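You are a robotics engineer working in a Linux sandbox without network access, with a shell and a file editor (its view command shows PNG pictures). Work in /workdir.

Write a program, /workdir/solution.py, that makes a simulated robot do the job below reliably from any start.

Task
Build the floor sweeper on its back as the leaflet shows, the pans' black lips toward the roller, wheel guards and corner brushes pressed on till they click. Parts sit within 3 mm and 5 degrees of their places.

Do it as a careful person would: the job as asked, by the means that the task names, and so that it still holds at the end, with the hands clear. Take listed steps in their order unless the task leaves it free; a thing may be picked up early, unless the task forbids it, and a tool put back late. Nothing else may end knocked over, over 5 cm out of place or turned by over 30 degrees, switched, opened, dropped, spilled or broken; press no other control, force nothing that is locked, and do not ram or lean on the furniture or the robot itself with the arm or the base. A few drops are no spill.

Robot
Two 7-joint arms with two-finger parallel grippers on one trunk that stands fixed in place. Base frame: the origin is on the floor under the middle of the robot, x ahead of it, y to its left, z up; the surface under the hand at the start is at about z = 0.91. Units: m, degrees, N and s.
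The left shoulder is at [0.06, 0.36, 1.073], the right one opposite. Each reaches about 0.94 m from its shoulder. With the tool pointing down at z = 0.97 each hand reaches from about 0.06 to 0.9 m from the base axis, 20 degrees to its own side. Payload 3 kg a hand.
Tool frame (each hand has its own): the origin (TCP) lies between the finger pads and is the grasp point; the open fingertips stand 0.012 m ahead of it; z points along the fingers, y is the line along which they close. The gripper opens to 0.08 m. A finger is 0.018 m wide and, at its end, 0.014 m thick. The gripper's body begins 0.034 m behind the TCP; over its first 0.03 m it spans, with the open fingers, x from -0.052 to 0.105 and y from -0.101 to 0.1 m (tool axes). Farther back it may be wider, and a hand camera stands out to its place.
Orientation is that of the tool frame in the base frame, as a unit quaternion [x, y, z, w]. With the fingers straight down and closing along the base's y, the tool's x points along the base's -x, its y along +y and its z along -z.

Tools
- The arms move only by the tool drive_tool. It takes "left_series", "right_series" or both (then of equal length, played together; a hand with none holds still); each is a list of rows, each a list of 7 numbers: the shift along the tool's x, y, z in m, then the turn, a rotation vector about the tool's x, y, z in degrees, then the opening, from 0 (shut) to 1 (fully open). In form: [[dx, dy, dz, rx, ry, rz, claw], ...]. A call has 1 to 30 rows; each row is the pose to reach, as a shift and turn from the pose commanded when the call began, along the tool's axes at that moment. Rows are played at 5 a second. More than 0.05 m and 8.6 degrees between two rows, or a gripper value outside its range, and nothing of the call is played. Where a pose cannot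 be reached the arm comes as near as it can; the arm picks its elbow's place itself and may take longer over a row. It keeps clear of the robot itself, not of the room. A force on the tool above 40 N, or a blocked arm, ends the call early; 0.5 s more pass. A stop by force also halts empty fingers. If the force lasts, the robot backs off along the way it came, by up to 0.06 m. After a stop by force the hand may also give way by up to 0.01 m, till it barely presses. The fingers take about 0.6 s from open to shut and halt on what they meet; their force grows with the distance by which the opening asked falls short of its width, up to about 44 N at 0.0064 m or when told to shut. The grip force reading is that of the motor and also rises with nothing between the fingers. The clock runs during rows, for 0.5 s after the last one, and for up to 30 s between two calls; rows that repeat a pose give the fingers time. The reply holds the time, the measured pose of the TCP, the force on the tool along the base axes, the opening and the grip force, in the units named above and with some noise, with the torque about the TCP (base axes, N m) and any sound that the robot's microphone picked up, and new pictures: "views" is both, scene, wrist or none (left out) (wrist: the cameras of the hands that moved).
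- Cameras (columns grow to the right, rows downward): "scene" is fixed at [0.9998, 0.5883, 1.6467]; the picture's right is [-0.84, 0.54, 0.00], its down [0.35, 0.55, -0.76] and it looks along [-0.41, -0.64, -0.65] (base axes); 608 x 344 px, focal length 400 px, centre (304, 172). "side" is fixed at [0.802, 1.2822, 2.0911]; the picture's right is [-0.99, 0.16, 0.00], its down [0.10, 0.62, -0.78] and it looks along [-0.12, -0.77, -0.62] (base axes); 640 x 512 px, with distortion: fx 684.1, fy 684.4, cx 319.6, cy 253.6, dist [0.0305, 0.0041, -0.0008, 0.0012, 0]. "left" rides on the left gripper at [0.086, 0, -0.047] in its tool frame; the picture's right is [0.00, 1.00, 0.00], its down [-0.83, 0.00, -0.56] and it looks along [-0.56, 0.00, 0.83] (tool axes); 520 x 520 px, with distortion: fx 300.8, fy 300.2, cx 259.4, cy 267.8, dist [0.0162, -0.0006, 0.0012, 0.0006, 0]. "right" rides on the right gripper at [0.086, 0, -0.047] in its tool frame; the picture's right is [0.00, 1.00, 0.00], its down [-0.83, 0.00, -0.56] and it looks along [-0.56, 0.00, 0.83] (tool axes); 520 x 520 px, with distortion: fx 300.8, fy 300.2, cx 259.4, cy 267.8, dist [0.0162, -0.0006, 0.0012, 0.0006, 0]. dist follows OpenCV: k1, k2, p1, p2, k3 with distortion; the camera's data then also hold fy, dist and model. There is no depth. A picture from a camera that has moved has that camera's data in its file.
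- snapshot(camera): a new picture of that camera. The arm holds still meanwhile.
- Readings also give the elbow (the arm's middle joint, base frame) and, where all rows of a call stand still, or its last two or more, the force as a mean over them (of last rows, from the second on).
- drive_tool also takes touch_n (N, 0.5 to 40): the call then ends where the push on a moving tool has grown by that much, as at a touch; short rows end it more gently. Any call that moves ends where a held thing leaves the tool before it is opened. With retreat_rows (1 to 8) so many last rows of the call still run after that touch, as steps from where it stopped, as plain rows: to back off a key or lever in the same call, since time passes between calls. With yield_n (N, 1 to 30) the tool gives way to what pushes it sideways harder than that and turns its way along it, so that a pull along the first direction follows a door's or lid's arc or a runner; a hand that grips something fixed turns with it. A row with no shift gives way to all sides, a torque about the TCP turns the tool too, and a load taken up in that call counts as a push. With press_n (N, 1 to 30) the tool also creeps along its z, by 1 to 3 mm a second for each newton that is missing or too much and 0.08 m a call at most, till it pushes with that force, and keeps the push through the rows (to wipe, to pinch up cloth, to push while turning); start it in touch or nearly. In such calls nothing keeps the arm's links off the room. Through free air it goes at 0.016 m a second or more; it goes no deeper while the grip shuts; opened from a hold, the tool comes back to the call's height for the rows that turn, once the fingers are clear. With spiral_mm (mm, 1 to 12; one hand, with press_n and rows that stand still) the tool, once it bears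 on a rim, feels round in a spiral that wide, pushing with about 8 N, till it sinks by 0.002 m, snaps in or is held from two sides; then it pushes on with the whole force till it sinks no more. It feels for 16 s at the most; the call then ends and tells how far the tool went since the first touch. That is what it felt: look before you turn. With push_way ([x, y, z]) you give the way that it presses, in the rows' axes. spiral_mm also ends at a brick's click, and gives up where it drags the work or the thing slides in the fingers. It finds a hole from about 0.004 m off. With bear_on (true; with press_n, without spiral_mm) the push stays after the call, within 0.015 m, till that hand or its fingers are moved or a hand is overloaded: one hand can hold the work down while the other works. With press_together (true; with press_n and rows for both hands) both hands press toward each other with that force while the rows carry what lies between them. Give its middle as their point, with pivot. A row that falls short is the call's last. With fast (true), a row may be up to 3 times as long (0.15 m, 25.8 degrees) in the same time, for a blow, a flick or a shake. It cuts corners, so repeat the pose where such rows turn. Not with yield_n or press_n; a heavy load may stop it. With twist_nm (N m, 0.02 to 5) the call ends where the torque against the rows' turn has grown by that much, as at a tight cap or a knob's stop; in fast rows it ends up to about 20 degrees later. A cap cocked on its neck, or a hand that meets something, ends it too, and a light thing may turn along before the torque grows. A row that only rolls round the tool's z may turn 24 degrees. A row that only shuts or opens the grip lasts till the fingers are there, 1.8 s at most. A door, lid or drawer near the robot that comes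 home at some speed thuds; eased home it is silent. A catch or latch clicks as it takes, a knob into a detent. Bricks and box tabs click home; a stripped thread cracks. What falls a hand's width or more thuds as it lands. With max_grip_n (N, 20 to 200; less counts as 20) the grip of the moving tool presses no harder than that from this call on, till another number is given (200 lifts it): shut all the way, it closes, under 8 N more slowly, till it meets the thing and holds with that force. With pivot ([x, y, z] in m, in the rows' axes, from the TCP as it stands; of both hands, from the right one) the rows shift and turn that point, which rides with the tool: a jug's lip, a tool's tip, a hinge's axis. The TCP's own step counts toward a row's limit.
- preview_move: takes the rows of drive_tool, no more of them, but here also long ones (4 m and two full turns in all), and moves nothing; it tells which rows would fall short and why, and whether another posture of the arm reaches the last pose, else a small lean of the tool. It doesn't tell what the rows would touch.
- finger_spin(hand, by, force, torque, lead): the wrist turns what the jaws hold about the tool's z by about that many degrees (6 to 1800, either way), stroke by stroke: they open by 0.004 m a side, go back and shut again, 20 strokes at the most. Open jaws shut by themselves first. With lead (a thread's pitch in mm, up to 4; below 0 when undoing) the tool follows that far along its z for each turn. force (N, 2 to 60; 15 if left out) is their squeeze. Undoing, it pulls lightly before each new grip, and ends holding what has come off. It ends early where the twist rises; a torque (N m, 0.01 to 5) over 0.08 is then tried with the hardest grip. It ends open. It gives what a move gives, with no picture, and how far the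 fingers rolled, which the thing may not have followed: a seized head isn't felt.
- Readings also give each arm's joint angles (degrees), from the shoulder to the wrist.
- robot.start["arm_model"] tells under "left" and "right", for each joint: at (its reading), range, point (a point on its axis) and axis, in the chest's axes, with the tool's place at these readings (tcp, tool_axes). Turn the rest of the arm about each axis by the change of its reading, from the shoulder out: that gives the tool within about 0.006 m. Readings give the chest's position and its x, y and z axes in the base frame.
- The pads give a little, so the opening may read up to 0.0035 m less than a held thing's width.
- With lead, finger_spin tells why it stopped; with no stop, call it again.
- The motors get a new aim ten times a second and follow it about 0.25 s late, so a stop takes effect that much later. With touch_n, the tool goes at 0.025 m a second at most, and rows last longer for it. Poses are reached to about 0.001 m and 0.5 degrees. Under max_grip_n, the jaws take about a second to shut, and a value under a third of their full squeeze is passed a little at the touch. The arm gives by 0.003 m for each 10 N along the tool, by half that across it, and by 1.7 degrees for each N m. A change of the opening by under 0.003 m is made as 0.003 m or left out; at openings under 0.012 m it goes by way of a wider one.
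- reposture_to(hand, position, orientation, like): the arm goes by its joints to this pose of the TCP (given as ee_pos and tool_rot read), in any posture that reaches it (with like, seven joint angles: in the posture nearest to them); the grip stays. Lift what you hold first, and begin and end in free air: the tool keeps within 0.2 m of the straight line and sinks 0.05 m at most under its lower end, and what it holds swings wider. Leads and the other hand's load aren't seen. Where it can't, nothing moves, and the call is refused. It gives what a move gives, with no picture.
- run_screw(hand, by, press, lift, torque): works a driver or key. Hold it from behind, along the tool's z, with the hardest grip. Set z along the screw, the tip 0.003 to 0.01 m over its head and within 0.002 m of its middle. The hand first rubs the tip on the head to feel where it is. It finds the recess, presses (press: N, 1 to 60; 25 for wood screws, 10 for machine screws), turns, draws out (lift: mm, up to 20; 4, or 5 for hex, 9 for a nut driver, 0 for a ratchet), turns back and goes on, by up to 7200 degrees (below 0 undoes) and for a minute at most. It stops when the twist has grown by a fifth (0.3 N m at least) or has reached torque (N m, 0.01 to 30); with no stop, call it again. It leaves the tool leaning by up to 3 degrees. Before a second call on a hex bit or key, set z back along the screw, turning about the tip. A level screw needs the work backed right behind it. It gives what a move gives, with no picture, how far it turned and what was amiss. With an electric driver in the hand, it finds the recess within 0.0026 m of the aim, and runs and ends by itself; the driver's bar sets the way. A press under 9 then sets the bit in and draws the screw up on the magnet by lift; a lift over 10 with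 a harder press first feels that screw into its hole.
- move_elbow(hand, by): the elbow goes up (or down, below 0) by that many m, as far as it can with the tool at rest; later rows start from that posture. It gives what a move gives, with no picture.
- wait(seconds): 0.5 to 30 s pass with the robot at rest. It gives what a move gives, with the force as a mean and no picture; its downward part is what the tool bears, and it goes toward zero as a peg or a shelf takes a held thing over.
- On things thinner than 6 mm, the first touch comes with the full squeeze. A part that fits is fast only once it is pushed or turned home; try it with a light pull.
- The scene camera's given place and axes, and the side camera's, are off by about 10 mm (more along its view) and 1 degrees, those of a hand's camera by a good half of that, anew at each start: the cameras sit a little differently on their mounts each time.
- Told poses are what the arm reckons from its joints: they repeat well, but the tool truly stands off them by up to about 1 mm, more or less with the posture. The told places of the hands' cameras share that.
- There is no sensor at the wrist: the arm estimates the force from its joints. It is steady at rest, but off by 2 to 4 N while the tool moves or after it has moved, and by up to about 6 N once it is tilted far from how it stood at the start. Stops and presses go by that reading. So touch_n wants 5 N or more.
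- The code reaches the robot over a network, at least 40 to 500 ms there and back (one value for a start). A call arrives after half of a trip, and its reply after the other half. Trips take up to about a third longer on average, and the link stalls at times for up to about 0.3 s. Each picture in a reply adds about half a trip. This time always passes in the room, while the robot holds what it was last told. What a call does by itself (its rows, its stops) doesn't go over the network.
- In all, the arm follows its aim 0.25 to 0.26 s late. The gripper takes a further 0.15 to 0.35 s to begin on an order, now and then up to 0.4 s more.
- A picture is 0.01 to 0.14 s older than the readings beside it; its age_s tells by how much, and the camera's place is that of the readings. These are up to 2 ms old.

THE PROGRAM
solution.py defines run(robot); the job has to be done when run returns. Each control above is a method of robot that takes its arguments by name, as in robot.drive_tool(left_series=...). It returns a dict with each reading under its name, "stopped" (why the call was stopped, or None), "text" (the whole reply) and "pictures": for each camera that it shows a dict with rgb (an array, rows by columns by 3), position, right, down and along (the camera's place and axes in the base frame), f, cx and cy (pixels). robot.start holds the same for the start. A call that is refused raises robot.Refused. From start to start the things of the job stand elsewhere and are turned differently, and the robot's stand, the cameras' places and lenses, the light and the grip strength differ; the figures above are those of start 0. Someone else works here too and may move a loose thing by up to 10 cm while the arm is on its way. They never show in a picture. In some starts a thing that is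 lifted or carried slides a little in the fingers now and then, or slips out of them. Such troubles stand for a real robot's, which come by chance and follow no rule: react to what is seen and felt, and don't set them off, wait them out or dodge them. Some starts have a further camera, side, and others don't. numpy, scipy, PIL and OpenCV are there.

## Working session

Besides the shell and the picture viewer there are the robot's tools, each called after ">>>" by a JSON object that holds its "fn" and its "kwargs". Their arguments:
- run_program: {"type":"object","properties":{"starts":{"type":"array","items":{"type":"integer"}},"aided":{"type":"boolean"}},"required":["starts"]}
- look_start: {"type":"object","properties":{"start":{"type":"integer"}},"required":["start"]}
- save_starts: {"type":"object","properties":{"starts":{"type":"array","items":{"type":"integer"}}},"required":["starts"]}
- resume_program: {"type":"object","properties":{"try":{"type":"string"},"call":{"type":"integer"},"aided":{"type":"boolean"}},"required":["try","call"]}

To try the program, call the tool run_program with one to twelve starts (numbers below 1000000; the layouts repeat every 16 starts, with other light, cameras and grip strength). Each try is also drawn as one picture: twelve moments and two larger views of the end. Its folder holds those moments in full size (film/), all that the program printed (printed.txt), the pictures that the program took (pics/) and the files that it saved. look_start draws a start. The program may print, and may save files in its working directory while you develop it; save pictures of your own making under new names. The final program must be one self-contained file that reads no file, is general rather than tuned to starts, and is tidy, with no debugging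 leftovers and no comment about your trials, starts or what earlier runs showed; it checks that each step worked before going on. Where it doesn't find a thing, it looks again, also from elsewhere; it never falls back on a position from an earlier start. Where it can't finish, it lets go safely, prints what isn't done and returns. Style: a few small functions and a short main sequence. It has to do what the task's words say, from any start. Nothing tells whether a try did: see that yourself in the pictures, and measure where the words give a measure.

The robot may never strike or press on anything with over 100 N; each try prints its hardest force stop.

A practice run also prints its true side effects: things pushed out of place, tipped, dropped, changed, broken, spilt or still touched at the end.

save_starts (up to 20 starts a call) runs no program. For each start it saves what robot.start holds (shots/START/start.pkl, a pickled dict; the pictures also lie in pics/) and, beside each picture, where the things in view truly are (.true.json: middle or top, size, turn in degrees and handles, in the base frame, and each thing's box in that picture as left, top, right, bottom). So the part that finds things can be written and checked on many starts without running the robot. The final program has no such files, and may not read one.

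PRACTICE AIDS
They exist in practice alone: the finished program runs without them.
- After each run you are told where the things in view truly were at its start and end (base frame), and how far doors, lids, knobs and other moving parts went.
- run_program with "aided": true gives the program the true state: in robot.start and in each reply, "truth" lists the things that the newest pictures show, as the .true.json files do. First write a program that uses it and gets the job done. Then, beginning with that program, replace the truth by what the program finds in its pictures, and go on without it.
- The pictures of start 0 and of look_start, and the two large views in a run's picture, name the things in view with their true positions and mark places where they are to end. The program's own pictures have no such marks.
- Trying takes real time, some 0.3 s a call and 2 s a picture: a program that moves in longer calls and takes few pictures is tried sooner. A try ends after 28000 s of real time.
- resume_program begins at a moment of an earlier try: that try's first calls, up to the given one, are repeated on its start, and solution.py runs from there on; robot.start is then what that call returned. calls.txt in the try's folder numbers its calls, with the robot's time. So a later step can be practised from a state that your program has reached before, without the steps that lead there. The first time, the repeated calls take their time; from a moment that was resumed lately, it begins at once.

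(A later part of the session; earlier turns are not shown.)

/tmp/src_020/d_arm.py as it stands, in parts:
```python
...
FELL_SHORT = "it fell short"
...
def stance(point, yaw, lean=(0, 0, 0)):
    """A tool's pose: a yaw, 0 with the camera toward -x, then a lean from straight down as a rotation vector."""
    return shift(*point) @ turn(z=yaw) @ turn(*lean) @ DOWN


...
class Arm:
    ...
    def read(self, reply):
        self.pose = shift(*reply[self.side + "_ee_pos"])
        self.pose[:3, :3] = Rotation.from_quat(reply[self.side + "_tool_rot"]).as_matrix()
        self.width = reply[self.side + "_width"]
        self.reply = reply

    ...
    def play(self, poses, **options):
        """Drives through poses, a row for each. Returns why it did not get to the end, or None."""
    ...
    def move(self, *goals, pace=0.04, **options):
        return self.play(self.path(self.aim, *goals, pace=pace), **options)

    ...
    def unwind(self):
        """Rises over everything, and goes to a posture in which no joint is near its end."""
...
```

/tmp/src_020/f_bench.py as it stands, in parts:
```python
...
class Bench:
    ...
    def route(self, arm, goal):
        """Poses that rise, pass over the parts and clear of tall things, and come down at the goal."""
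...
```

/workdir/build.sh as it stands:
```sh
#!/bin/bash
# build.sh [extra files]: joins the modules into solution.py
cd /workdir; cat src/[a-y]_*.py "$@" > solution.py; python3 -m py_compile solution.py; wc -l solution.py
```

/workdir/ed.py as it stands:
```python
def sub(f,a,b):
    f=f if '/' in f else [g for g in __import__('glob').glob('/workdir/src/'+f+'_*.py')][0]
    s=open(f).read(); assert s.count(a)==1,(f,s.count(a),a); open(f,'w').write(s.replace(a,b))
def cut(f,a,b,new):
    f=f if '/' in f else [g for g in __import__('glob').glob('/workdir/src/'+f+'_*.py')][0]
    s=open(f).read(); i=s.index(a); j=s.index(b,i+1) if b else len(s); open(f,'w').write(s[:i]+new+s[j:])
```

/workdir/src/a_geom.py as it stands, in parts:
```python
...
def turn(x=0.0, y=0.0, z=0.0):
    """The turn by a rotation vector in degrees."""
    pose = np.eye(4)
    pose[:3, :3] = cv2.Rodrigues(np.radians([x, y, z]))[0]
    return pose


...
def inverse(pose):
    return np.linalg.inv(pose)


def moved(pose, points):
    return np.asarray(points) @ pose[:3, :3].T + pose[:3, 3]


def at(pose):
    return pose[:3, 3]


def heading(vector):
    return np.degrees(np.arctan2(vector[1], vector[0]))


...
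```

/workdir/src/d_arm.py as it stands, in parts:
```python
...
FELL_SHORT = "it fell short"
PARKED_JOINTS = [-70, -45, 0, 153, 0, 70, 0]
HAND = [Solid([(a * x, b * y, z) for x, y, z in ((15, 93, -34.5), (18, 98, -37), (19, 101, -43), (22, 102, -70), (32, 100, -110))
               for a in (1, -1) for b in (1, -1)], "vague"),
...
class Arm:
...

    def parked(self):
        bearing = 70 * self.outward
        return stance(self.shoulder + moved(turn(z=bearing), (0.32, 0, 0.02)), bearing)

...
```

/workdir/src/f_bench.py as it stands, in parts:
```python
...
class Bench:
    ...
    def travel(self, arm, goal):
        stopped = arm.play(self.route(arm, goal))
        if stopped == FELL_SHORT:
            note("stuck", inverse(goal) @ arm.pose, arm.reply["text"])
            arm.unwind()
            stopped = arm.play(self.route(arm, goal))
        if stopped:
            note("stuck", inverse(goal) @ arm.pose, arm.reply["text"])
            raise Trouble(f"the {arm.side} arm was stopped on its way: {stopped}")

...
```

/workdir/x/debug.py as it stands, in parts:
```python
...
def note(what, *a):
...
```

```bash
cd /workdir && export OMP_NUM_THREADS=1 && sed -n 530,546p runs/020_start76/calls.txt; python3 - <<'E'
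from ed import *
cut('d','    def parked(self):',None,'''    def tucked(self, bearing):
        """A pose over everything and near the shoulder, in a direction from it."""
        return stance(self.shoulder + moved(turn(z=bearing), (0.32, 0, 0.02)), bearing)

    def parked(self):
        return self.tucked(70 * self.outward)

    def is_wound(self):
        """Whether the first joint has gone the long way round, which raising the elbow of the tucked arm undoes."""
        return abs(self.reply[self.side + "_joint angles"][0]) > 140

    def raise_elbow(self):
        self.read(self.robot.move_elbow(hand=self.side, by=0.3))
        note("unwound", self.side, self.reply[self.side + "_joint angles"], inverse(self.aim) @ self.pose, self.reply["stopped"])
        self.aim = self.pose
''')
sub('d','PARKED_JOINTS = [-70, -45, 0, 153, 0, 70, 0]\n','')
sub('f','''        if stopped == FELL_SHORT:
            note("stuck", inverse(goal) @ arm.pose, arm.reply["text"])
            arm.unwind()
''','''        if stopped == FELL_SHORT or not stopped and arm.is_wound():
            note("stuck", inverse(goal) @ arm.pose, arm.reply["text"])
            arm.play(self.route(arm, arm.tucked(heading(at(arm.pose) - arm.shoulder))))
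            arm.raise_elbow()
''')
E
cat > x/unw.py <<'E'

def run(robot):
    arm = Arm.__new__(Arm); arm.robot, arm.side, arm.outward = robot, "left", 1
    arm.shoulder = np.array([0.06, 0.36, 1.073]); arm.read(robot.wait(seconds=0.5)); arm.aim, arm.opening, arm.heard, arm.load = arm.pose, 0.04, "", None
    J = lambda t: print(t, at(arm.pose).round(3), arm.reply["left_joint angles"], arm.reply["left_elbow"], arm.reply["stopped"])
    J("start"); p0 = arm.pose
    print(arm.move(arm.tucked(heading(at(arm.pose) - arm.shoulder)))); J("tucked")
    arm.raise_elbow(); J("raised"); print(arm.reply["text"])
    print(arm.move(p0)); J("back")
E
./build.sh x/debug.py x/unw.py
```

```text
530 1351.3 s snapshot
531 1361.7 s drive_tool
532 1361.9 s snapshot
533 1374.8 s drive_tool
534 1375.0 s snapshot
535 1377.5 s drive_tool
536 1377.6 s snapshot
537 1379.3 s drive_tool
538 1380.2 s drive_tool
539 1381.1 s drive_tool
540 1382.2 s drive_tool
541 1383.0 s drive_tool
542 1383.9 s drive_tool
543 1385.6 s reposture_to
544 1387.2 s drive_tool
545 1388.0 s drive_tool
546 1389.1 s drive_tool
1849 solution.py
```

>>> {"fn": "resume_program", "kwargs": {"try": "020_start76", "call": 539}}

```text
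start 76: the program ran to its end; ended at 1390 s after 4 calls; force stops 0; side effects: none; picture: runs/021_start76/film.png
truly, at the start (base frame, m): red sweeper housing middle [0.462, 0.454, 0.934], turned -91.0 degrees; yellow comb middle [0.508, 0.726, 0.914], turned -87.0 degrees; brush roller middle [0.651, 0.683, 0.94], turned -93.0 degrees; grey dust pan middle [0.343, 0.695, 0.934], turned -84.0 degrees; grey dust pan middle [0.449, 0.705, 0.934], turned 92.0 degrees; sweeper wheel middle [0.379, 0.095, 0.942], turned -87.0 degrees; sweeper wheel middle [0.455, 0.099, 0.942], turned -87.0 degrees; sweeper wheel middle [0.531, 0.103, 0.942], turned -87.0 degrees; sweeper wheel middle [0.606, 0.108, 0.942], turned -87.0 degrees; black wheel guard middle [0.448, 0.283, 0.917], turned -87.0 degrees; black wheel guard middle [0.426, 0.199, 0.917], turned -84.0 degrees; corner brush middle [0.647, 0.357, 0.922], turned 90.0 degrees; corner brush middle [0.642, 0.21, 0.922], turned 132.0 degrees; corner brush middle [0.599, 0.271, 0.922], turned 3.0 degrees; corner brush middle [0.653, 0.469, 0.922], turned 113.0 degrees; wheel rack middle [0.493, 0.101, 0.928], turned -87.0 degrees
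truly, at the end (base frame, m): red sweeper housing middle [0.464, 0.453, 0.934], turned -91.0 degrees; yellow comb middle [0.464, 0.453, 0.918], turned -90.0 degrees; brush roller middle [0.464, 0.453, 0.945], turned -91.0 degrees; grey dust pan middle [0.522, 0.453, 0.938], turned -91.0 degrees; grey dust pan middle [0.406, 0.454, 0.938], turned 89.0 degrees; sweeper wheel middle [0.404, 0.347, 0.942], turned -91.0 degrees; sweeper wheel middle [0.521, 0.347, 0.942], turned -90.0 degrees; sweeper wheel middle [0.407, 0.558, 0.942], turned 89.0 degrees; sweeper wheel middle [0.523, 0.557, 0.942], turned -91.0 degrees; black wheel guard middle [0.448, 0.283, 0.917], turned -87.0 degrees; black wheel guard middle [0.43, 0.29, 0.931], turned 78.0 degrees; corner brush middle [0.647, 0.357, 0.922], turned 90.0 degrees; corner brush middle [0.642, 0.21, 0.922], turned 132.0 degrees; corner brush middle [0.599, 0.271, 0.922], turned 3.0 degrees; corner brush middle [0.653, 0.469, 0.922], turned 113.0 degrees; roller rest middle [0.652, 0.683, 0.927], turned -93.0 degrees
truly, parts that move: top sink unit drawer slides from 0 (shut) to 475 (open) mm: 0 at the start, 0 to 0 on the way, 0 at the end
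start [0.505 0.743 1.082] [-163.8, -47.7, 93.0, 94.1, 55.7, 102.8, 23.1] [0.3097, 0.3731, 1.2821] None
None
tucked [0.302 0.569 1.091] [-100.7, -66.1, 45.8, 151.0, 41.3, 87.2, -40.1] [0.167, 0.1099, 1.2539] None
raised [0.302 0.569 1.092] [-47.0, -43.5, 5.4, 154.3, 4.1, 69.0, -4.1] [-0.042, 0.239, 1.3591] None
clock: 1387.4
left_ee_pos: [0.3017, 0.5693, 1.0921]
left_tool_rot: [-0.345, 0.939, -0.001, 0.001]
left_contact_force: [0.9, -0.7, 2.4]
left_torque: [0.02, 0.25, 0.04]
left_width: 0.0401
left_grip_force: 0.1
left_joint angles: [-47.0, -43.5, 5.4, 154.3, 4.1, 69.0, -4.1]
left_elbow: [-0.042, 0.239, 1.3591]
left hand out of reach, approached as far as the arm can: row 1
right_ee_pos: [0.1692, -0.6607, 1.093]
right_tool_rot: [0.572, 0.82, 0.0, 0.002]
right_contact_force: [0.2, 0.3, 1.8]
right_torque: [0.0, 0.17, 0.03]
right_width: 0.0799
right_grip_force: 0.0
right_joint angles: [-19.6, -58.5, -40.6, 151.8, -34.2, 80.8, 32.1]
right_elbow: [-0.1812, -0.331, 1.292]
chest position: [-0.0003, 0.0001, 1.073]
chest axes: [[1.0, 0.0, 0.0002], [0.0, 1.0, -0.0002], [-0.0002, 0.0002, 1.0]]
None
back [0.505 0.744 1.083] [-53.0, 13.5, 8.1, 98.1, 13.5, 80.4, 49.2] [0.1618, 0.475, 1.361] None
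```

```bash
cd /workdir && export OMP_NUM_THREADS=1 && cat t32.py t31.py; ls -la /tmp/fallen_*; python3 lg.py 020_start74/ 130 260 | grep -v "review\|hold\|find" | cut -c1-200 | head -90
```

```text
from t31 import *
for name in sys.argv[1:]:
  for c,pose,score in pickle.load(open('/tmp/fallen_%s.pkl'%name,'rb')):
    vs=[loadk(kf(c['run'],c['ks'][0]))]; b,P=bench_of(c,vs); kind=c['kind']; H=b.housing.pose
    if np.linalg.norm(moved(pose,middle_of(kind))-P)>0.006: continue
    if not free_seats(b,kind): print('nofree'); continue
    part=Thing(kind,pose,fell=True); b.things.append(part); t=time.time()
    head='%s %s k%d at %s r%.0f p%.0f'%(kind,c['run'][-2:],c['ks'][0],(c['pos']*1000).round().astype(int),*tilt(pose))
    try: way=choose(b,kind)
    except Trouble as e: print(head,'->',e,'%.0fs'%(time.time()-t)); continue
    s='%s %s cost %.1f w %.1f skew %d lean %.0f'%('fit' if way.target is not None else 'rescue',way.arm.side,way.cost,way.width,way.skew,np.degrees(np.arccos(-taking(way)[2,2])))
    if way.target is None:
        arm=way.arm; arm.load,arm.span,arm.origin,arm.held=part,way.width,part.pose,inverse(way.grasp); arm.width=way.width*MM
        t1=time.time(); R_=plan_release(b,arm); tool=R_@inverse(arm.held)
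        s+=' | release at %s roll %.0f drop %.0f lean %.0f %.0fs'%((moved(inverse(H)@R_,middle_of(kind))*1000).round().astype(int),roll_of(R_),(moved(R_,points_of(kind)[0]+middle_of(kind))[:,2].min()-COUNTER_Z)*1000,np.degrees(np.arccos(-tool[2,2])),time.time()-t1)
    print(head,'->',s,'%.0fs'%(time.time()-t),flush=True)
from fallen import *
import dev
class R: pass
def middle_of(k): return points_of(k)[1]
def bench_of(c,vs):
    s=int(c['run'].split('start')[1])
    r=R(); r.start=pickle.load(open(f'shots/{s%16}/start.pkl','rb')); b=Bench(r); th=vs[0].things; b.housing.pose=th[0][1]
    P=moved(b.housing.pose,c['pos'])
    b.things+=[Thing(k,T) for k,T in th[1:] if not (k==c['kind'] and np.linalg.norm(moved(T,middle_of(k))-P)<0.03)]
    for t in b.things:
        if t.kind in KINDS:
            t.seat=next((s for s in KINDS[t.kind].seats if apart(b.housing.pose@s,t.pose)<0.001),None)
    b.active=b.arms[0]
    return b,P
def tilt(T): return np.degrees(np.arctan2(T[2,1],T[2,2])),np.degrees(np.arcsin(T[2,0]))
if __name__=='__main__':
    rng=np.random.default_rng(0); ims=[];L=[]; out=[]
    for c in cases(sys.argv[1]):
        if c['kind'] not in sys.argv[2:] and '%s%s'%(c['kind'],c['run'][-2:]) not in sys.argv[2:]: continue
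        vs=[loadk(kf(c['run'],k)) for k in c['ks']]; b,P=bench_of(c,vs); kind=c['kind']
        start=shift(*P+np.r_[rng.uniform(-.025,.025,2),.05])@turn(z=c['yaw']+rng.uniform(-15,15))
        got={}
        def nt(w,*a):
            if w=='fallen': got['fits']=a[-1]
        part=Thing(kind,start)
        dev.note=nt; t=time.time(); f=find_fallen(b,vs,part,below(part))
        err=lambda f:np.linalg.norm(moved(f.pose,middle_of(kind))-P)*1000
        print(kind,c['run'][-2:],c['ks'][0],'tilt',c['tilt'],'-> %.2f err %.1f roll %.0f pitch %.0f'%(f.score,err(f),*tilt(f.pose)),'|',*['%.2f(%d,r%d)'%(g.score,err(g),tilt(g.pose)[0]) for g in sorted(got['fits'],key=lambda g:-g.score)[1:5]],'%.0fs'%(time.time()-t),flush=True)
        v=max(vs,key=lambda v:shown(v,kind,f.pose)-np.linalg.norm(v.project(P)[0]-260)/2000)
        small=kind in('wheel','brush'); im=draw(v,[(SHAPES[kind],f.pose)],b.solids(),2 if small else 1,.55,260 if small else 390)
        ims.append(cv2.resize(im,(260,260))); L.append('%s %s k%d'%(kind,c['run'][-2:],c['ks'][0]))
        out.append((c,f.pose,f.score))
    mont(ims,'v/%s.png'%sys.argv[2],5,1,L); pickle.dump(out,open('/tmp/fallen_%s.pkl'%sys.argv[2],'wb'))
-rw-r--r-- 1 agent agent 1963 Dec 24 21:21 /tmp/fallen_comb.pkl
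-rw-r--r-- 1 agent agent 4483 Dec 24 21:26 /tmp/fallen_pan.pkl
-rw-r--r-- 1 agent agent 9289 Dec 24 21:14 /tmp/fallen_wheel.pkl
== 020_start74
plan wheel left 0.7552 14 [0 0 0 | 23.49 0 178.46] [0 0 22.0 | 0 180.00 0] [105.5 58.0 32.0 | 0 0 90.00] 0
  k123 locate .61 [0.3 0.6 -0.1 | 0.01 0 2.95] T[-2 0 0]
reached [-0.2 0 0 | -0.09 -0.06 0.16] False
gripped wheel 0.0134 29.8 [-0.1 0.2 0.7 | 0.16 0.33 -0.03]
SLID [-0.2 1.0 -4.3 | 0 0 0.05]
  k128 foll .93 [0.4 0.6 0 | -0.13 -0.08 0.04] T[ 1 1 -1]
down [0.1 -0.4 -0.6 | -0.22 -0.15 -0.26] [2.4, -2.1, 4.3] [0.14, 0.24, 0]
  k129 foll .86 [0.4 0 0 | -0.03 -0.03 -0.03] T[ 0 1 -1]
  k130 judge .59 [-0.1 0.1 0 | 0.04 0 -0.35] T[1 0 0]
seat wheel 0.59 True
plan guard left 1.0185 32.5 [0 0 0 | 0 0 0] [0 0 19.0 | 0 180.00 0] [-105.5 0 40.0 | 0 0 0] 0
  k131 locate .99 [-0.2 0.2 0.2 | -0.03 0.14 -0.01] T[ 1 1 -1]
reached [-0.6 0 0.2 | 0.25 -0.09 0.21] False
gripped guard 0.0317 29.8 [-0.4 0.2 -0.1 | 0.25 -0.09 0.21]
  k136 foll .69 [-0.2 0.6 -0.1 | -0.05 -0.22 0.01] T[ 0 0 -1]
down [-0.3 0.1 2.3 | 0.01 -0.15 -0.14] [2.6, 2.4, 0.8] [-0.13, -0.05, -0.2]
  k137 foll .83 [0.3 -0.6 0.1 | 0.02 0.34 0.24] T[ 0 1 -1]
  k138 judge .68 [-0.7 -0.1 1.5 | 0.03 0.03 -0.03] T[ 0 1 -1]
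seat guard 0.68 True
top left [713.9 76.3 976.5 | 111.51 141.30 0] [-0.1 0 -1.1 | -0.07 -0.09 -0.20]
      HEARD snap
pressed 22 [-0.5 0.1 0.4 | -0.30 -0.20 -0.04] [-1.1, 3.7, 20.9]
short [0.6 -0.6 12.3 | 0.03 0.41 -0.04]
plan guard right 1.5173 32.5 [0 0 0 | 0 0 180.00] [0 0 19.0 | 0 180.00 0] [105.5 0 40.0 | 0 0 180.00] 0
  k139 locate .84 [-1.2 1.4 0.4 | -0.03 -0.13 -0.20] T[ 1 0 -1]
reached [-0.3 0.2 0.1 | 0.18 -0.03 0.12] False
gripped guard 0.0317 30.1 [-0.2 0.1 0 | -0.27 -0.45 0.12]
SABOTAGE guard carry 3 9
   LANDED [154.  11.   7.] yaw -135.0 tilt 0 [0.91, 0.924]
   LANDED [-106.    1.   47.] yaw -137.0 tilt 0 [0.95, 0.964]
stuck [10.4 -1.9 0 | -0.14 0.12 -0.10] clock: 815.9
TROUBLE the right arm was stopped on its way: the held thing left the tool [115.7 1.8 93.1 | 179.86 0.15 -0.52] 0.0
fallen guard [144, 145, 146, 147] round (117, 2, 0) 0.76(154, 11, 7) r0 0.75(154, 11, 7) r0 0.73(155, 11, 7) r0 0.52(150, 11, 7) r0 T [((155, 11, 6), 0)]
plan guard left 2.2444 32.5 [0 0 0 | 0 0 180.00] [0 0 19.0 | 0 180.00 0] [105.5 0 40.0 | 0 0 0] 0
  k153 locate .99 [-0.4 0.5 0.2 | -0.02 0 0.29] T[-1 -1 0]
reached [0.2 -0.3 0 | -0.11 0.06 -0.21] False
gripped guard 0.0317 30.1 [0.3 -0.3 0.3 | -0.11 0.06 -0.21]
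  k158 foll .65 [-0.9 -1.8 -0.1 | 0 0.02 0.39] T[ 2 2 -1]
down [0.3 -0.3 1.6 | 0.05 0.20 -0.09] [1.6, 2.0, 2.4] [-0.2, 0.15, 0.11]
  k159 foll .66 [0.5 -0.3 -0.1 | -0.05 0.11 -0.48] T[ 1 2 -1]
  k160 judge .78 [0.1 -0.1 1.8 | -0.01 0.11 0.14] T[ 0 1 -1]
seat guard 0.78 True
top left [560.1 -66.2 976.0 | 144.65 107.13 0] [0.2 0.3 -1.5 | 0.02 0.16 0.04]
      HEARD snap
pressed 22 [-0.5 0.8 -0.3 | -0.18 -0.14 -0.12] [-1.4, 4.4, 22.3]
short [0.5 -0.7 13.1 | 0.20 -0.28 0.04]
plan brush right 1.2639 35 [0 0 0 | 0 0 -45.00] [0 0 20.5 | 0 180.00 0] [-105.0 -115.0 32.0 | 0 0 -105.00] 0
  k161 locate .77 [1.9 0.4 0 | 0.01 0.01 1.50] T[-1 1 0]
reached [0 -0.6 0.9 | -0.14 -0.02 0.14] False
gripped brush 0.0342 30.2 [0 -0.4 0.5 | 0.18 -0.18 0.14]
SABOTAGE brush carry 2 22
   LANDED [ 25. 171.  12.] yaw -31.0 tilt 0 [0.91, 0.934]
   LANDED [251. 158.  12.] yaw 9.0 tilt 0 [0.91, 0.934]
   LANDED [238. 222.  12.] yaw -42.0 tilt 0 [0.91, 0.934]
   LANDED [339. 259.  12.] yaw -38.0 tilt 0 [0.91, 0.934]
stuck [276.6 45.9 -1.2 | 0.24 0.21 22.62] clock: 948.3
TROUBLE the right arm was stopped on its way: the held thing left the tool [10.9 140.3 94.1 | -161.36 -79.37 0.15] 0.0
fallen brush [166, 167, 168, 169] round (11, 139, 0) 0.62(24, 170, 11) r0 0.61(24, 170, 11) r0 0.21(25, 165, 17) r76 0.20(15, 158, 13) r79 T [((25, 170, 12), 0)]
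plan brush right 0.5986 35 [0 0 0 | 0 0 60.00] [0 0 20.5 | 0 180.00 0] [-105.0 -115.0 32.0 | 0 0 -105.00] 0
  k175 locate .70 [0 0.6 0 | -0.02 0.01 -3.00] T[-1 0 0]
reached [-0.4 -0.7 0 | -0.26 0.02 -0.09] False
gripped brush 0.0344 29.8 [-0.5 -0.4 -0.3 | 0.16 0.31 -0.09]
  k180 foll .94 [0.3 0.5 0 | 0.01 -0.01 0.23] T[ 1 0 -1]
down [-0.5 -0.3 9.2 | -0.01 -0.13 0.12] [-1.7, -0.9, 1.9] [0.04, 0.03, 0.09]
spiral [-0.3 -0.6 1.2 | -0.47 -0.27 0.13] 0.0344
  k181 foll .52 [0 -0.2 0 | 0 0 -0.45] T[ 1 0 -1]
  k182 judge .60 [-0.9 -1.2 0.1 | 0.03 -0.03 0] T[1 2 1]
seat brush 0.6 True
top right [637.9 160.7 977.0 | -140.55 112.45 0] [0 -0.2 -2.6 | -0.16 -0.02 -0.07]
      HEARD snap
pressed 22 [-0.3 -0.4 -1.4 | 0.18 -0.14 -0.15] [-4.9, -1.1, 22.0]
short [-0.4 -0.2 13.5 | 0 0 -0.15]
plan brush right 0.4779 35 [0 0 0 | 0 0 -75.00] [0 0 20.5 | 0 180.00 0] [105.0 -115.0 32.0 | 0 0 -105.00] 0
  k183 locate .58 [-0.7 -1.8 -0.1 | 0.03 0 0] T[-1 1 0]
reached [-0.3 -0.1 -0.1 | 0 0.09 -0.22] False
gripped brush 0.0342 30.3 [-0.3 -0.1 -0.1 | -0.06 -0.06 -0.22]
SABOTAGE brush carry 19 22
   LANDED [-104. -115.   44.] yaw -36.0 tilt 0 [0.942, 0.966]
   LANDED [251. -55.  12.] yaw -166.0 tilt 180 [0.91, 0.934]
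   LANDED [237. 222.  11.] yaw -42.0 tilt 0 [0.91, 0.934]
   LANDED [338. 259.  11.] yaw -38.0 tilt 0 [0.91, 0.934]
stuck [58.6 12.0 -0.4 | -0.01 -0.02 13.87] clock: 1080.7
TROUBLE the right arm was stopped on its way: the held thing left the tool [131.7 -61.8 94.9 | 154.94 91.50 -0.08] 0.0
fallen brush [188, 189, 190, 191] round (132, -61, 0) 0.22(119, -43, 58) r87 0.21(118, -66, 58) r88 0.20(118, -56, 50) r90 0.18(123, -61, 58) r25 T [((251, -55, 12), 180)]
plan brush right 0.6668 35 [0 0 0 | 0 0 -150.00] [0 0 20.5 | 0 180.00 0] [105.0 -115.0 32.0 | 0 0 -105.00] 0
  k197 locate .72 [-0.3 -1.3 0 | -0.01 0.01 4.50] T[-1 1 0]
reached [0.8 0 0.6 | 0.12 -0.03 0.13] False
gripped brush 0.0344 29.7 [0.6 0.2 0.1 | 0.12 -0.03 0.13]
  k202 foll .93 [0.2 0.5 0 | 0 0.02 -0.24] T[ 1 0 -1]
```

```bash
cd /workdir && export OMP_NUM_THREADS=1 && python3 lg.py 020_start74/ 260 400 | grep -v "review\|hold\|find\|foll" | cut -c1-210 | head -70; grep -h "^fallen brush" runs/020*/log.txt | cut -c1-200 | awk '{ if ($0 ~ /\) 0\.[4-9]/) print }' | head -40
```

```text
== 020_start74
short [-0.8 0.7 4.8 | 0.06 0.10 -0.41]
  k215 judge .67 [0.1 -0.4 0.2 | 0.09 0.01 0] T[1 1 1]
seat brush 0.67 True
top right [641.3 -149.2 976.9 | -105.92 145.54 0] [0.1 -0.4 -3.0 | -0.16 0.03 -0.25]
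      HEARD snap
pressed 22 [0.1 -0.6 -1.5 | 0.13 -0.19 -0.18] [-3.1, -1.4, 22.2]
short [0.6 0.7 11.8 | -0.16 0.03 0.33]
plan brush left 2.6619 35 [0 0 0 | 0 0 -60.00] [0 0 21.9 | 179.32 0 -15.69] [-105.0 115.0 32.0 | 0 0 -75.00] 0
  k216 locate .42 [0.5 2.9 0 | -0.01 0 6.00] T[ 3 -8 0]
reached [-0.1 0.4 0.2 | 0.07 0.13 0.25] False
gripped brush 0.0267 30.0 [0.4 0.2 -0.6 | -0.04 -0.27 0.26]
down [-0.5 0.3 12.3 | 0.07 0.13 -0.26] [1.9, 1.1, 2.0] [-0.14, 0.14, -0.11]
spiral [-0.5 -1.1 12.4 | 0.02 0.49 -0.99] 0.0258
short [0.1 0.9 5.7 | -0.18 0.30 -0.45]
down [0.7 0.4 12.7 | 0.31 0.04 0.09] [3.7, 1.6, 1.1] [-0.32, 0.23, -0.1]
spiral [-0.1 -0.4 12.7 | 0.01 0.20 -0.02] 0.0256
short [0.8 1.1 6.5 | -0.03 0.06 -0.01]
down [0.1 0.1 12.5 | 0.01 -0.08 0.12] [2.0, 1.8, 0.5] [-0.22, 0.29, -0.09]
spiral [0.1 -0.9 13.1 | 0.11 0.21 -0.50] 0.0254
TROUBLE the brush does not go in [-105.8 114.1 67.5 | -136.84 105.94 12.44] 0.0254
short [2.5 1.9 5.8 | 0.06 0.04 -0.28]
down [0 -0.3 2.9 | -0.25 0.15 -0.23] [2.3, 0.6, 1.1] [-0.19, 0.25, -0.08]
fallen brush [230, 231, 232, 233] round (260, -61, 0) 0.91(252, -69, 12) r179 0.91(252, -69, 12) r177 0.91(252, -69, 12) r-179 0.91(252, -69, 12) r177 T [((253, -68, 12), 180)]
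plan brush left 17.6476 35.9657 [0 0 0 | 0 0 0] [0 0.1 8.5 | -10.65 -16.72 -64.39] None 0
  k239 locate .64 [0.9 -1.9 -0.7 | -0.01 -0.03 0] T[-1 3 1]
reached [0.3 0.6 0.5 | -0.09 0.02 -0.09] False
gripped brush 0.0286 29.6 [-2.1 0.4 -3.1 | 0.07 -0.05 0.21]
SLID [1.0 0.4 3.5 | -0.01 0 0]
release [252.7 -74.0 90.4 | -14.03 178.57 1.82] [253.0 -72.9 89.1 | -98.00 129.93 17.00]
down [0 -0.1 3.0 | -0.10 0.01 -0.09] [2.5, 2.0, -0.8] [-0.2, 0.25, -0.06]
TROUBLE the brush had to be laid down anew [246.8 -91.7 137.2 | -97.52 130.32 16.98] 0.0424
fallen brush [244, 245, 246, 247] round (253, -74, 0) 0.89(257, -59, 13) r179 0.89(257, -59, 13) r179 0.89(257, -59, 13) r179 0.89(257, -59, 13) r179 T [((258, -57, 12), 180)]
plan brush left 17.7638 35.863 [0 0 0 | 0 0 0] [0 0 5.5 | 35.71 13.00 -136.16] None 0
  k253 locate .85 [0.2 0.4 0.5 | -0.01 0.02 0] T[-1 1 0]
reached [0.2 -0.2 -0.4 | -0.16 -0.09 0.18] False
gripped brush 0.0283 29.7 [0.5 -0.6 -4.2 | -0.01 -0.19 0.10]
release [260.6 -50.2 41.3 | 94.57 94.57 48.59] [262.5 -48.9 41.2 | -50.53 141.85 -45.17]
down [-0.4 -2.6 2.0 | -0.01 0.18 0.01] [1.3, 0.1, 0.9] [-0.06, 0.17, 0.14]
TROUBLE the brush had to be laid down anew [233.0 -28.3 79.8 | -50.01 142.01 -45.12] 0.0426
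fallen brush [258, 259, 260, 261] round (270, -50, 0) 0.86(294, -53, 13) r178 0.86(294, -52, 13) r179 0.86(294, -53, 13) r177 0.86(294, -52, 13) r179 T [((294, -51, 12), 180)]
plan brush right 18.2089 35.863 [0 0 0 | 0 0 0] [0 0 8.5 | 5.36 14.72 -39.76] None 0
  k267 locate .58 [0 -0.9 -0.1 | 0.02 -0.02 0] T[ 0 -1 0]
reached [0.1 0.2 0 | -0.08 0.06 -0.09] False
gripped brush 0.0307 29.6 [0.1 0 -2.8 | 0.58 0.11 0]
SLID [0.4 0.8 9.0 | 0 0 0]
release [265.2 -42.0 45.0 | 121.90 32.66 16.89] [263.7 -40.0 47.1 | 106.03 82.68 8.49]
down [-0.2 -3.1 2.0 | -0.14 -0.06 -0.16] [1.2, -1.3, 2.2] [-0.04, -0.3, -0.05]
TROUBLE the brush had to be laid down anew [234.7 -12.9 82.4 | 105.99 82.67 8.16] 0.0426
fallen brush [272, 273, 274, 275] round (275, -50, 0) 0.88(282, -67, 13) r179 0.88(282, -67, 13) r179 0.88(282, -67, 13) r178 0.88(282, -67, 13) r177 T [((284, -66, 12), 180)]
plan brush right 16.8919 35.9657 [0 0 0 | 0 0 0] [0 0 8.5 | -24.01 15.30 113.06] None 0
  k281 locate .76 [-0.5 0.2 0.1 | 0.03 -0.01 0] T[0 1 0]
plan brush right 17.5665 36.0 [0 0 0 | 0 0 0] [0 0.1 5.5 | -22.87 22.87 87.87] None 0
  k282 locate .85 [0 0.2 0.2 | 0.05 0.03 0] T[0 1 0]
reached [-0.5 -0.2 -0.3 | -0.02 0.07 0.02] False
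gripped brush 0.029 29.4 [0.7 -0.5 -3.5 | 0.42 -0.33 0.07]
SLID [-0.8 0.9 10.8 | -0.01 0 0]
release [282.0 -63.5 83.9 | 23.49 177.47 1.59] [281.4 -65.5 92.4 | -125.92 -96.85 -34.46]
down [0.2 0.1 3.4 | -0.17 -0.08 0.05] [-1.5, -0.3, 0.3] [-0.1, 0.0, 0.18]
TROUBLE the brush had to be laid down anew [273.6 -92.4 136.3 | -125.92 -96.91 -34.51] 0.0424
fallen brush [287, 288, 289, 290] round (283, -63, 1) 0.80(305, -55, 13) r177 0.80(305, -55, 13) r179 0.79(305, -55, 13) r178 0.79(305, -55, 13) r179 T [((306, -55, 13), 180)]
plan brush right 17.4829 36.0 [0 0 0 | 0 0 0] [0 0.3 5.5 | -21.52 21.52 88.12] None 0
  k296 locate .68 [-0.2 0.3 0.3 | 0.03 0.01 0] T[0 1 0]
reached [0 0.4 -0.8 | 0.03 0.02 -0.24] False
gripped brush 0.0311 29.8 [0.5 0.5 -1.7 | -0.33 -0.06 0.30]
SLID [-0.6 -0.9 11.7 | 0 -0.02 0]
release [305.2 -54.5 85.7 | 125.45 125.52 1.95] [305.6 -54.4 93.6 | 173.01 0.38 46.47]
down [0.1 0 2.8 | -0.12 0.04 0.09] [-1.0, 1.1, 1.5] [-0.06, -0.32, 0.22]
TROUBLE the brush had to be laid down anew [278.5 -53.3 138.0 | 173.07 0.39 46.49] 0.0428
fallen brush [301, 302, 303, 304] round (306, -54, 1) 0.86(295, -55, 14) r178 0.86(294, -55, 14) r178 0.85(295, -55, 14) r178 0.84(294, -56, 14) r175 T [((295, -55, 13), 180)]
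fallen brush [166, 167, 168, 169] round (239, 128, 1) 0.74(251, 183, 12) r0 0.27(198, 160, 35) r0 0.26(251, 179, 18) r80 0.24(250, 182, 3) r171 T [((194, 174, 13), 0), ((251, 183, 13), 0), ((107, 115,
fallen brush [283, 284, 285, 286] round (309, 163, -1) 0.65(309, 200, 11) r0 0.65(309, 200, 11) r0 0.35(311, 200, 11) r0 0.22(306, 196, 16) r76 T [((220, 150, 11), 0), ((309, 200, 11), 0), ((283, 127,
fallen brush [244, 245, 246, 247] round (-35, 135, 1) 0.73(-56, 178, 17) r82 0.62(-56, 177, 18) r83 0.41(-55, 178, 12) r143 0.41(-52, 174, 10) r169 T [((105, 114, 45), 0), ((-55, 176, 16), 77)]
fallen brush [272, 273, 274, 275] round (-33, 109, 1) 0.75(-34, 114, 14) r178 0.74(-34, 113, 14) r177 0.73(-34, 113, 14) r177 0.73(-34, 114, 14) r179 T [((107, 114, 45), 0), ((-34, 113, 13), 180)]
fallen brush [429, 430, 431, 432] round (48, 23, 0) 0.55(37, 31, 55) r94 0.54(35, 33, 56) r75 0.33(42, 29, 51) r130 0.32(48, 20, 60) r67 T [((37, 33, 55), 77), ((108, 115, 44), 0)]
fallen brush [440, 441, 442, 443] round (34, 33, 0) 0.48(36, 34, 58) r77 0.43(37, 33, 57) r78 0.38(48, 22, 57) r76 0.35(40, 30, 50) r118 T [((37, 33, 55), 77), ((107, 115, 44), 0)]
fallen brush [451, 452, 453, 454] round (37, 34, 0) 0.58(35, 34, 55) r80 0.46(36, 31, 54) r90 0.37(42, 26, 50) r128 0.33(49, 22, 59) r71 T [((37, 33, 55), 77), ((107, 115, 44), 0)]
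fallen brush [462, 463, 464, 465] round (34, 34, 0) 0.57(35, 33, 55) r81 0.43(42, 27, 51) r125 0.37(48, 22, 58) r74 0.34(40, 30, 51) r119 T [((36, 33, 55), 77), ((107, 115, 44), 0)]
fallen brush [473, 474, 475, 476] round (35, 34, 0) 0.59(35, 34, 55) r79 0.46(43, 27, 51) r125 0.35(41, 30, 50) r123 0.34(48, 22, 58) r75 T [((37, 33, 55), 77), ((107, 115, 44), 0)]
fallen brush [327, 328, 329, 330] round (105, 115, 0) 0.73(121, 166, 16) r83 0.71(121, 165, 16) r83 0.40(116, 158, 9) r148 0.37(112, 154, 16) r89 T [((121, 164, 15), 77)]
fallen brush [341, 342, 343, 344] round (150, 150, 0) 0.55(151, 118, 18) r76 0.44(152, 120, 17) r73 0.38(152, 133, 15) r91 0.31(152, 122, 12) r170 T [((260, 178, 12), 0), ((152, 120, 15), 77)]
fallen brush [352, 353, 354, 355] round (151, 119, 0) 0.55(152, 120, 17) r81 0.42(150, 119, 18) r70 0.35(151, 135, 16) r85 0.35(151, 123, 12) r176 T [((260, 178, 13), 0), ((152, 120, 15), 77)]
fallen brush [363, 364, 365, 366] round (151, 120, 0) 0.56(151, 119, 17) r83 0.55(150, 120, 18) r70 0.36(149, 135, 15) r86 0.34(151, 123, 12) r174 T [((260, 178, 13), 0), ((152, 120, 15), 77)]
fallen brush [374, 375, 376, 377] round (150, 120, 0) 0.53(151, 119, 17) r83 0.53(150, 120, 18) r70 0.35(151, 134, 16) r87 0.34(148, 124, 11) r155 T [((260, 178, 13), 0), ((151, 120, 15), 77)]
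fallen brush [385, 386, 387, 388] round (150, 120, 0) 0.58(151, 120, 17) r83 0.53(150, 119, 18) r69 0.34(152, 123, 12) r169 0.33(151, 123, 12) r176 T [((260, 178, 13), 0), ((151, 120, 15), 77)]
fallen brush [399, 400, 401, 402] round (227, 165, 1) 0.71(260, 179, 12) r0 0.71(260, 179, 13) r0 0.61(260, 179, 12) r0 0.26(256, 180, 17) r78 T [((260, 178, 13), 0), ((151, 120, 15), 77)]
fallen brush [166, 167, 168, 169] round (11, 139, 0) 0.62(24, 170, 11) r0 0.61(24, 170, 11) r0 0.21(25, 165, 17) r76 0.20(15, 158, 13) r79 T [((25, 170, 12), 0)]
fallen brush [230, 231, 232, 233] round (260, -61, 0) 0.91(252, -69, 12) r179 0.91(252, -69, 12) r177 0.91(252, -69, 12) r-179 0.91(252, -69, 12) r177 T [((253, -68, 12), 180)]
fallen brush [244, 245, 246, 247] round (253, -74, 0) 0.89(257, -59, 13) r179 0.89(257, -59, 13) r179 0.89(257, -59, 13) r179 0.89(257, -59, 13) r179 T [((258, -57, 12), 180)]
fallen brush [258, 259, 260, 261] round (270, -50, 0) 0.86(294, -53, 13) r178 0.86(294, -52, 13) r179 0.86(294, -53, 13) r177 0.86(294, -52, 13) r179 T [((294, -51, 12), 180)]
fallen brush [272, 273, 274, 275] round (275, -50, 0) 0.88(282, -67, 13) r179 0.88(282, -67, 13) r179 0.88(282, -67, 13) r178 0.88(282, -67, 13) r177 T [((284, -66, 12), 180)]
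fallen brush [287, 288, 289, 290] round (283, -63, 1) 0.80(305, -55, 13) r177 0.80(305, -55, 13) r179 0.79(305, -55, 13) r178 0.79(305, -55, 13) r179 T [((306, -55, 13), 180)]
fallen brush [301, 302, 303, 304] round (306, -54, 1) 0.86(295, -55, 14) r178 0.86(294, -55, 14) r178 0.85(295, -55, 14) r178 0.84(294, -56, 14) r175 T [((295, -55, 13), 180)]
fallen brush [222, 223, 224, 225] round (32, 147, -1) 0.85(28, 145, 11) r179 0.85(28, 145, 12) r178 0.85(28, 145, 12) r176 0.84(28, 145, 11) r178 T [((107, 114, 44), 0), ((-103, 114, 43), 0), ((29, 14
fallen brush [236, 237, 238, 239] round (120, 170, -1) 0.88(103, 173, 11) r179 0.87(104, 173, 11) r178 0.87(103, 173, 11) r178 0.87(103, 173, 11) r178 T [((107, 114, 43), 0), ((104, 171, 11), 180)]
fallen brush [250, 251, 252, 253] round (90, 190, -1) 0.88(66, 203, 11) r178 0.88(66, 203, 11) r179 0.87(66, 203, 11) r178 0.87(66, 203, 11) r178 T [((107, 114, 43), 0), ((67, 202, 11), 180)]
fallen brush [286, 287, 288, 289] round (27, 121, -1) 0.61(22, 117, 16) r74 0.60(21, 117, 16) r75 0.41(24, 118, 15) r72 0.39(31, 122, 9) r134 T [((107, 116, 43), 0), ((-102, 117, 43), 0), ((24, 118, 1
```

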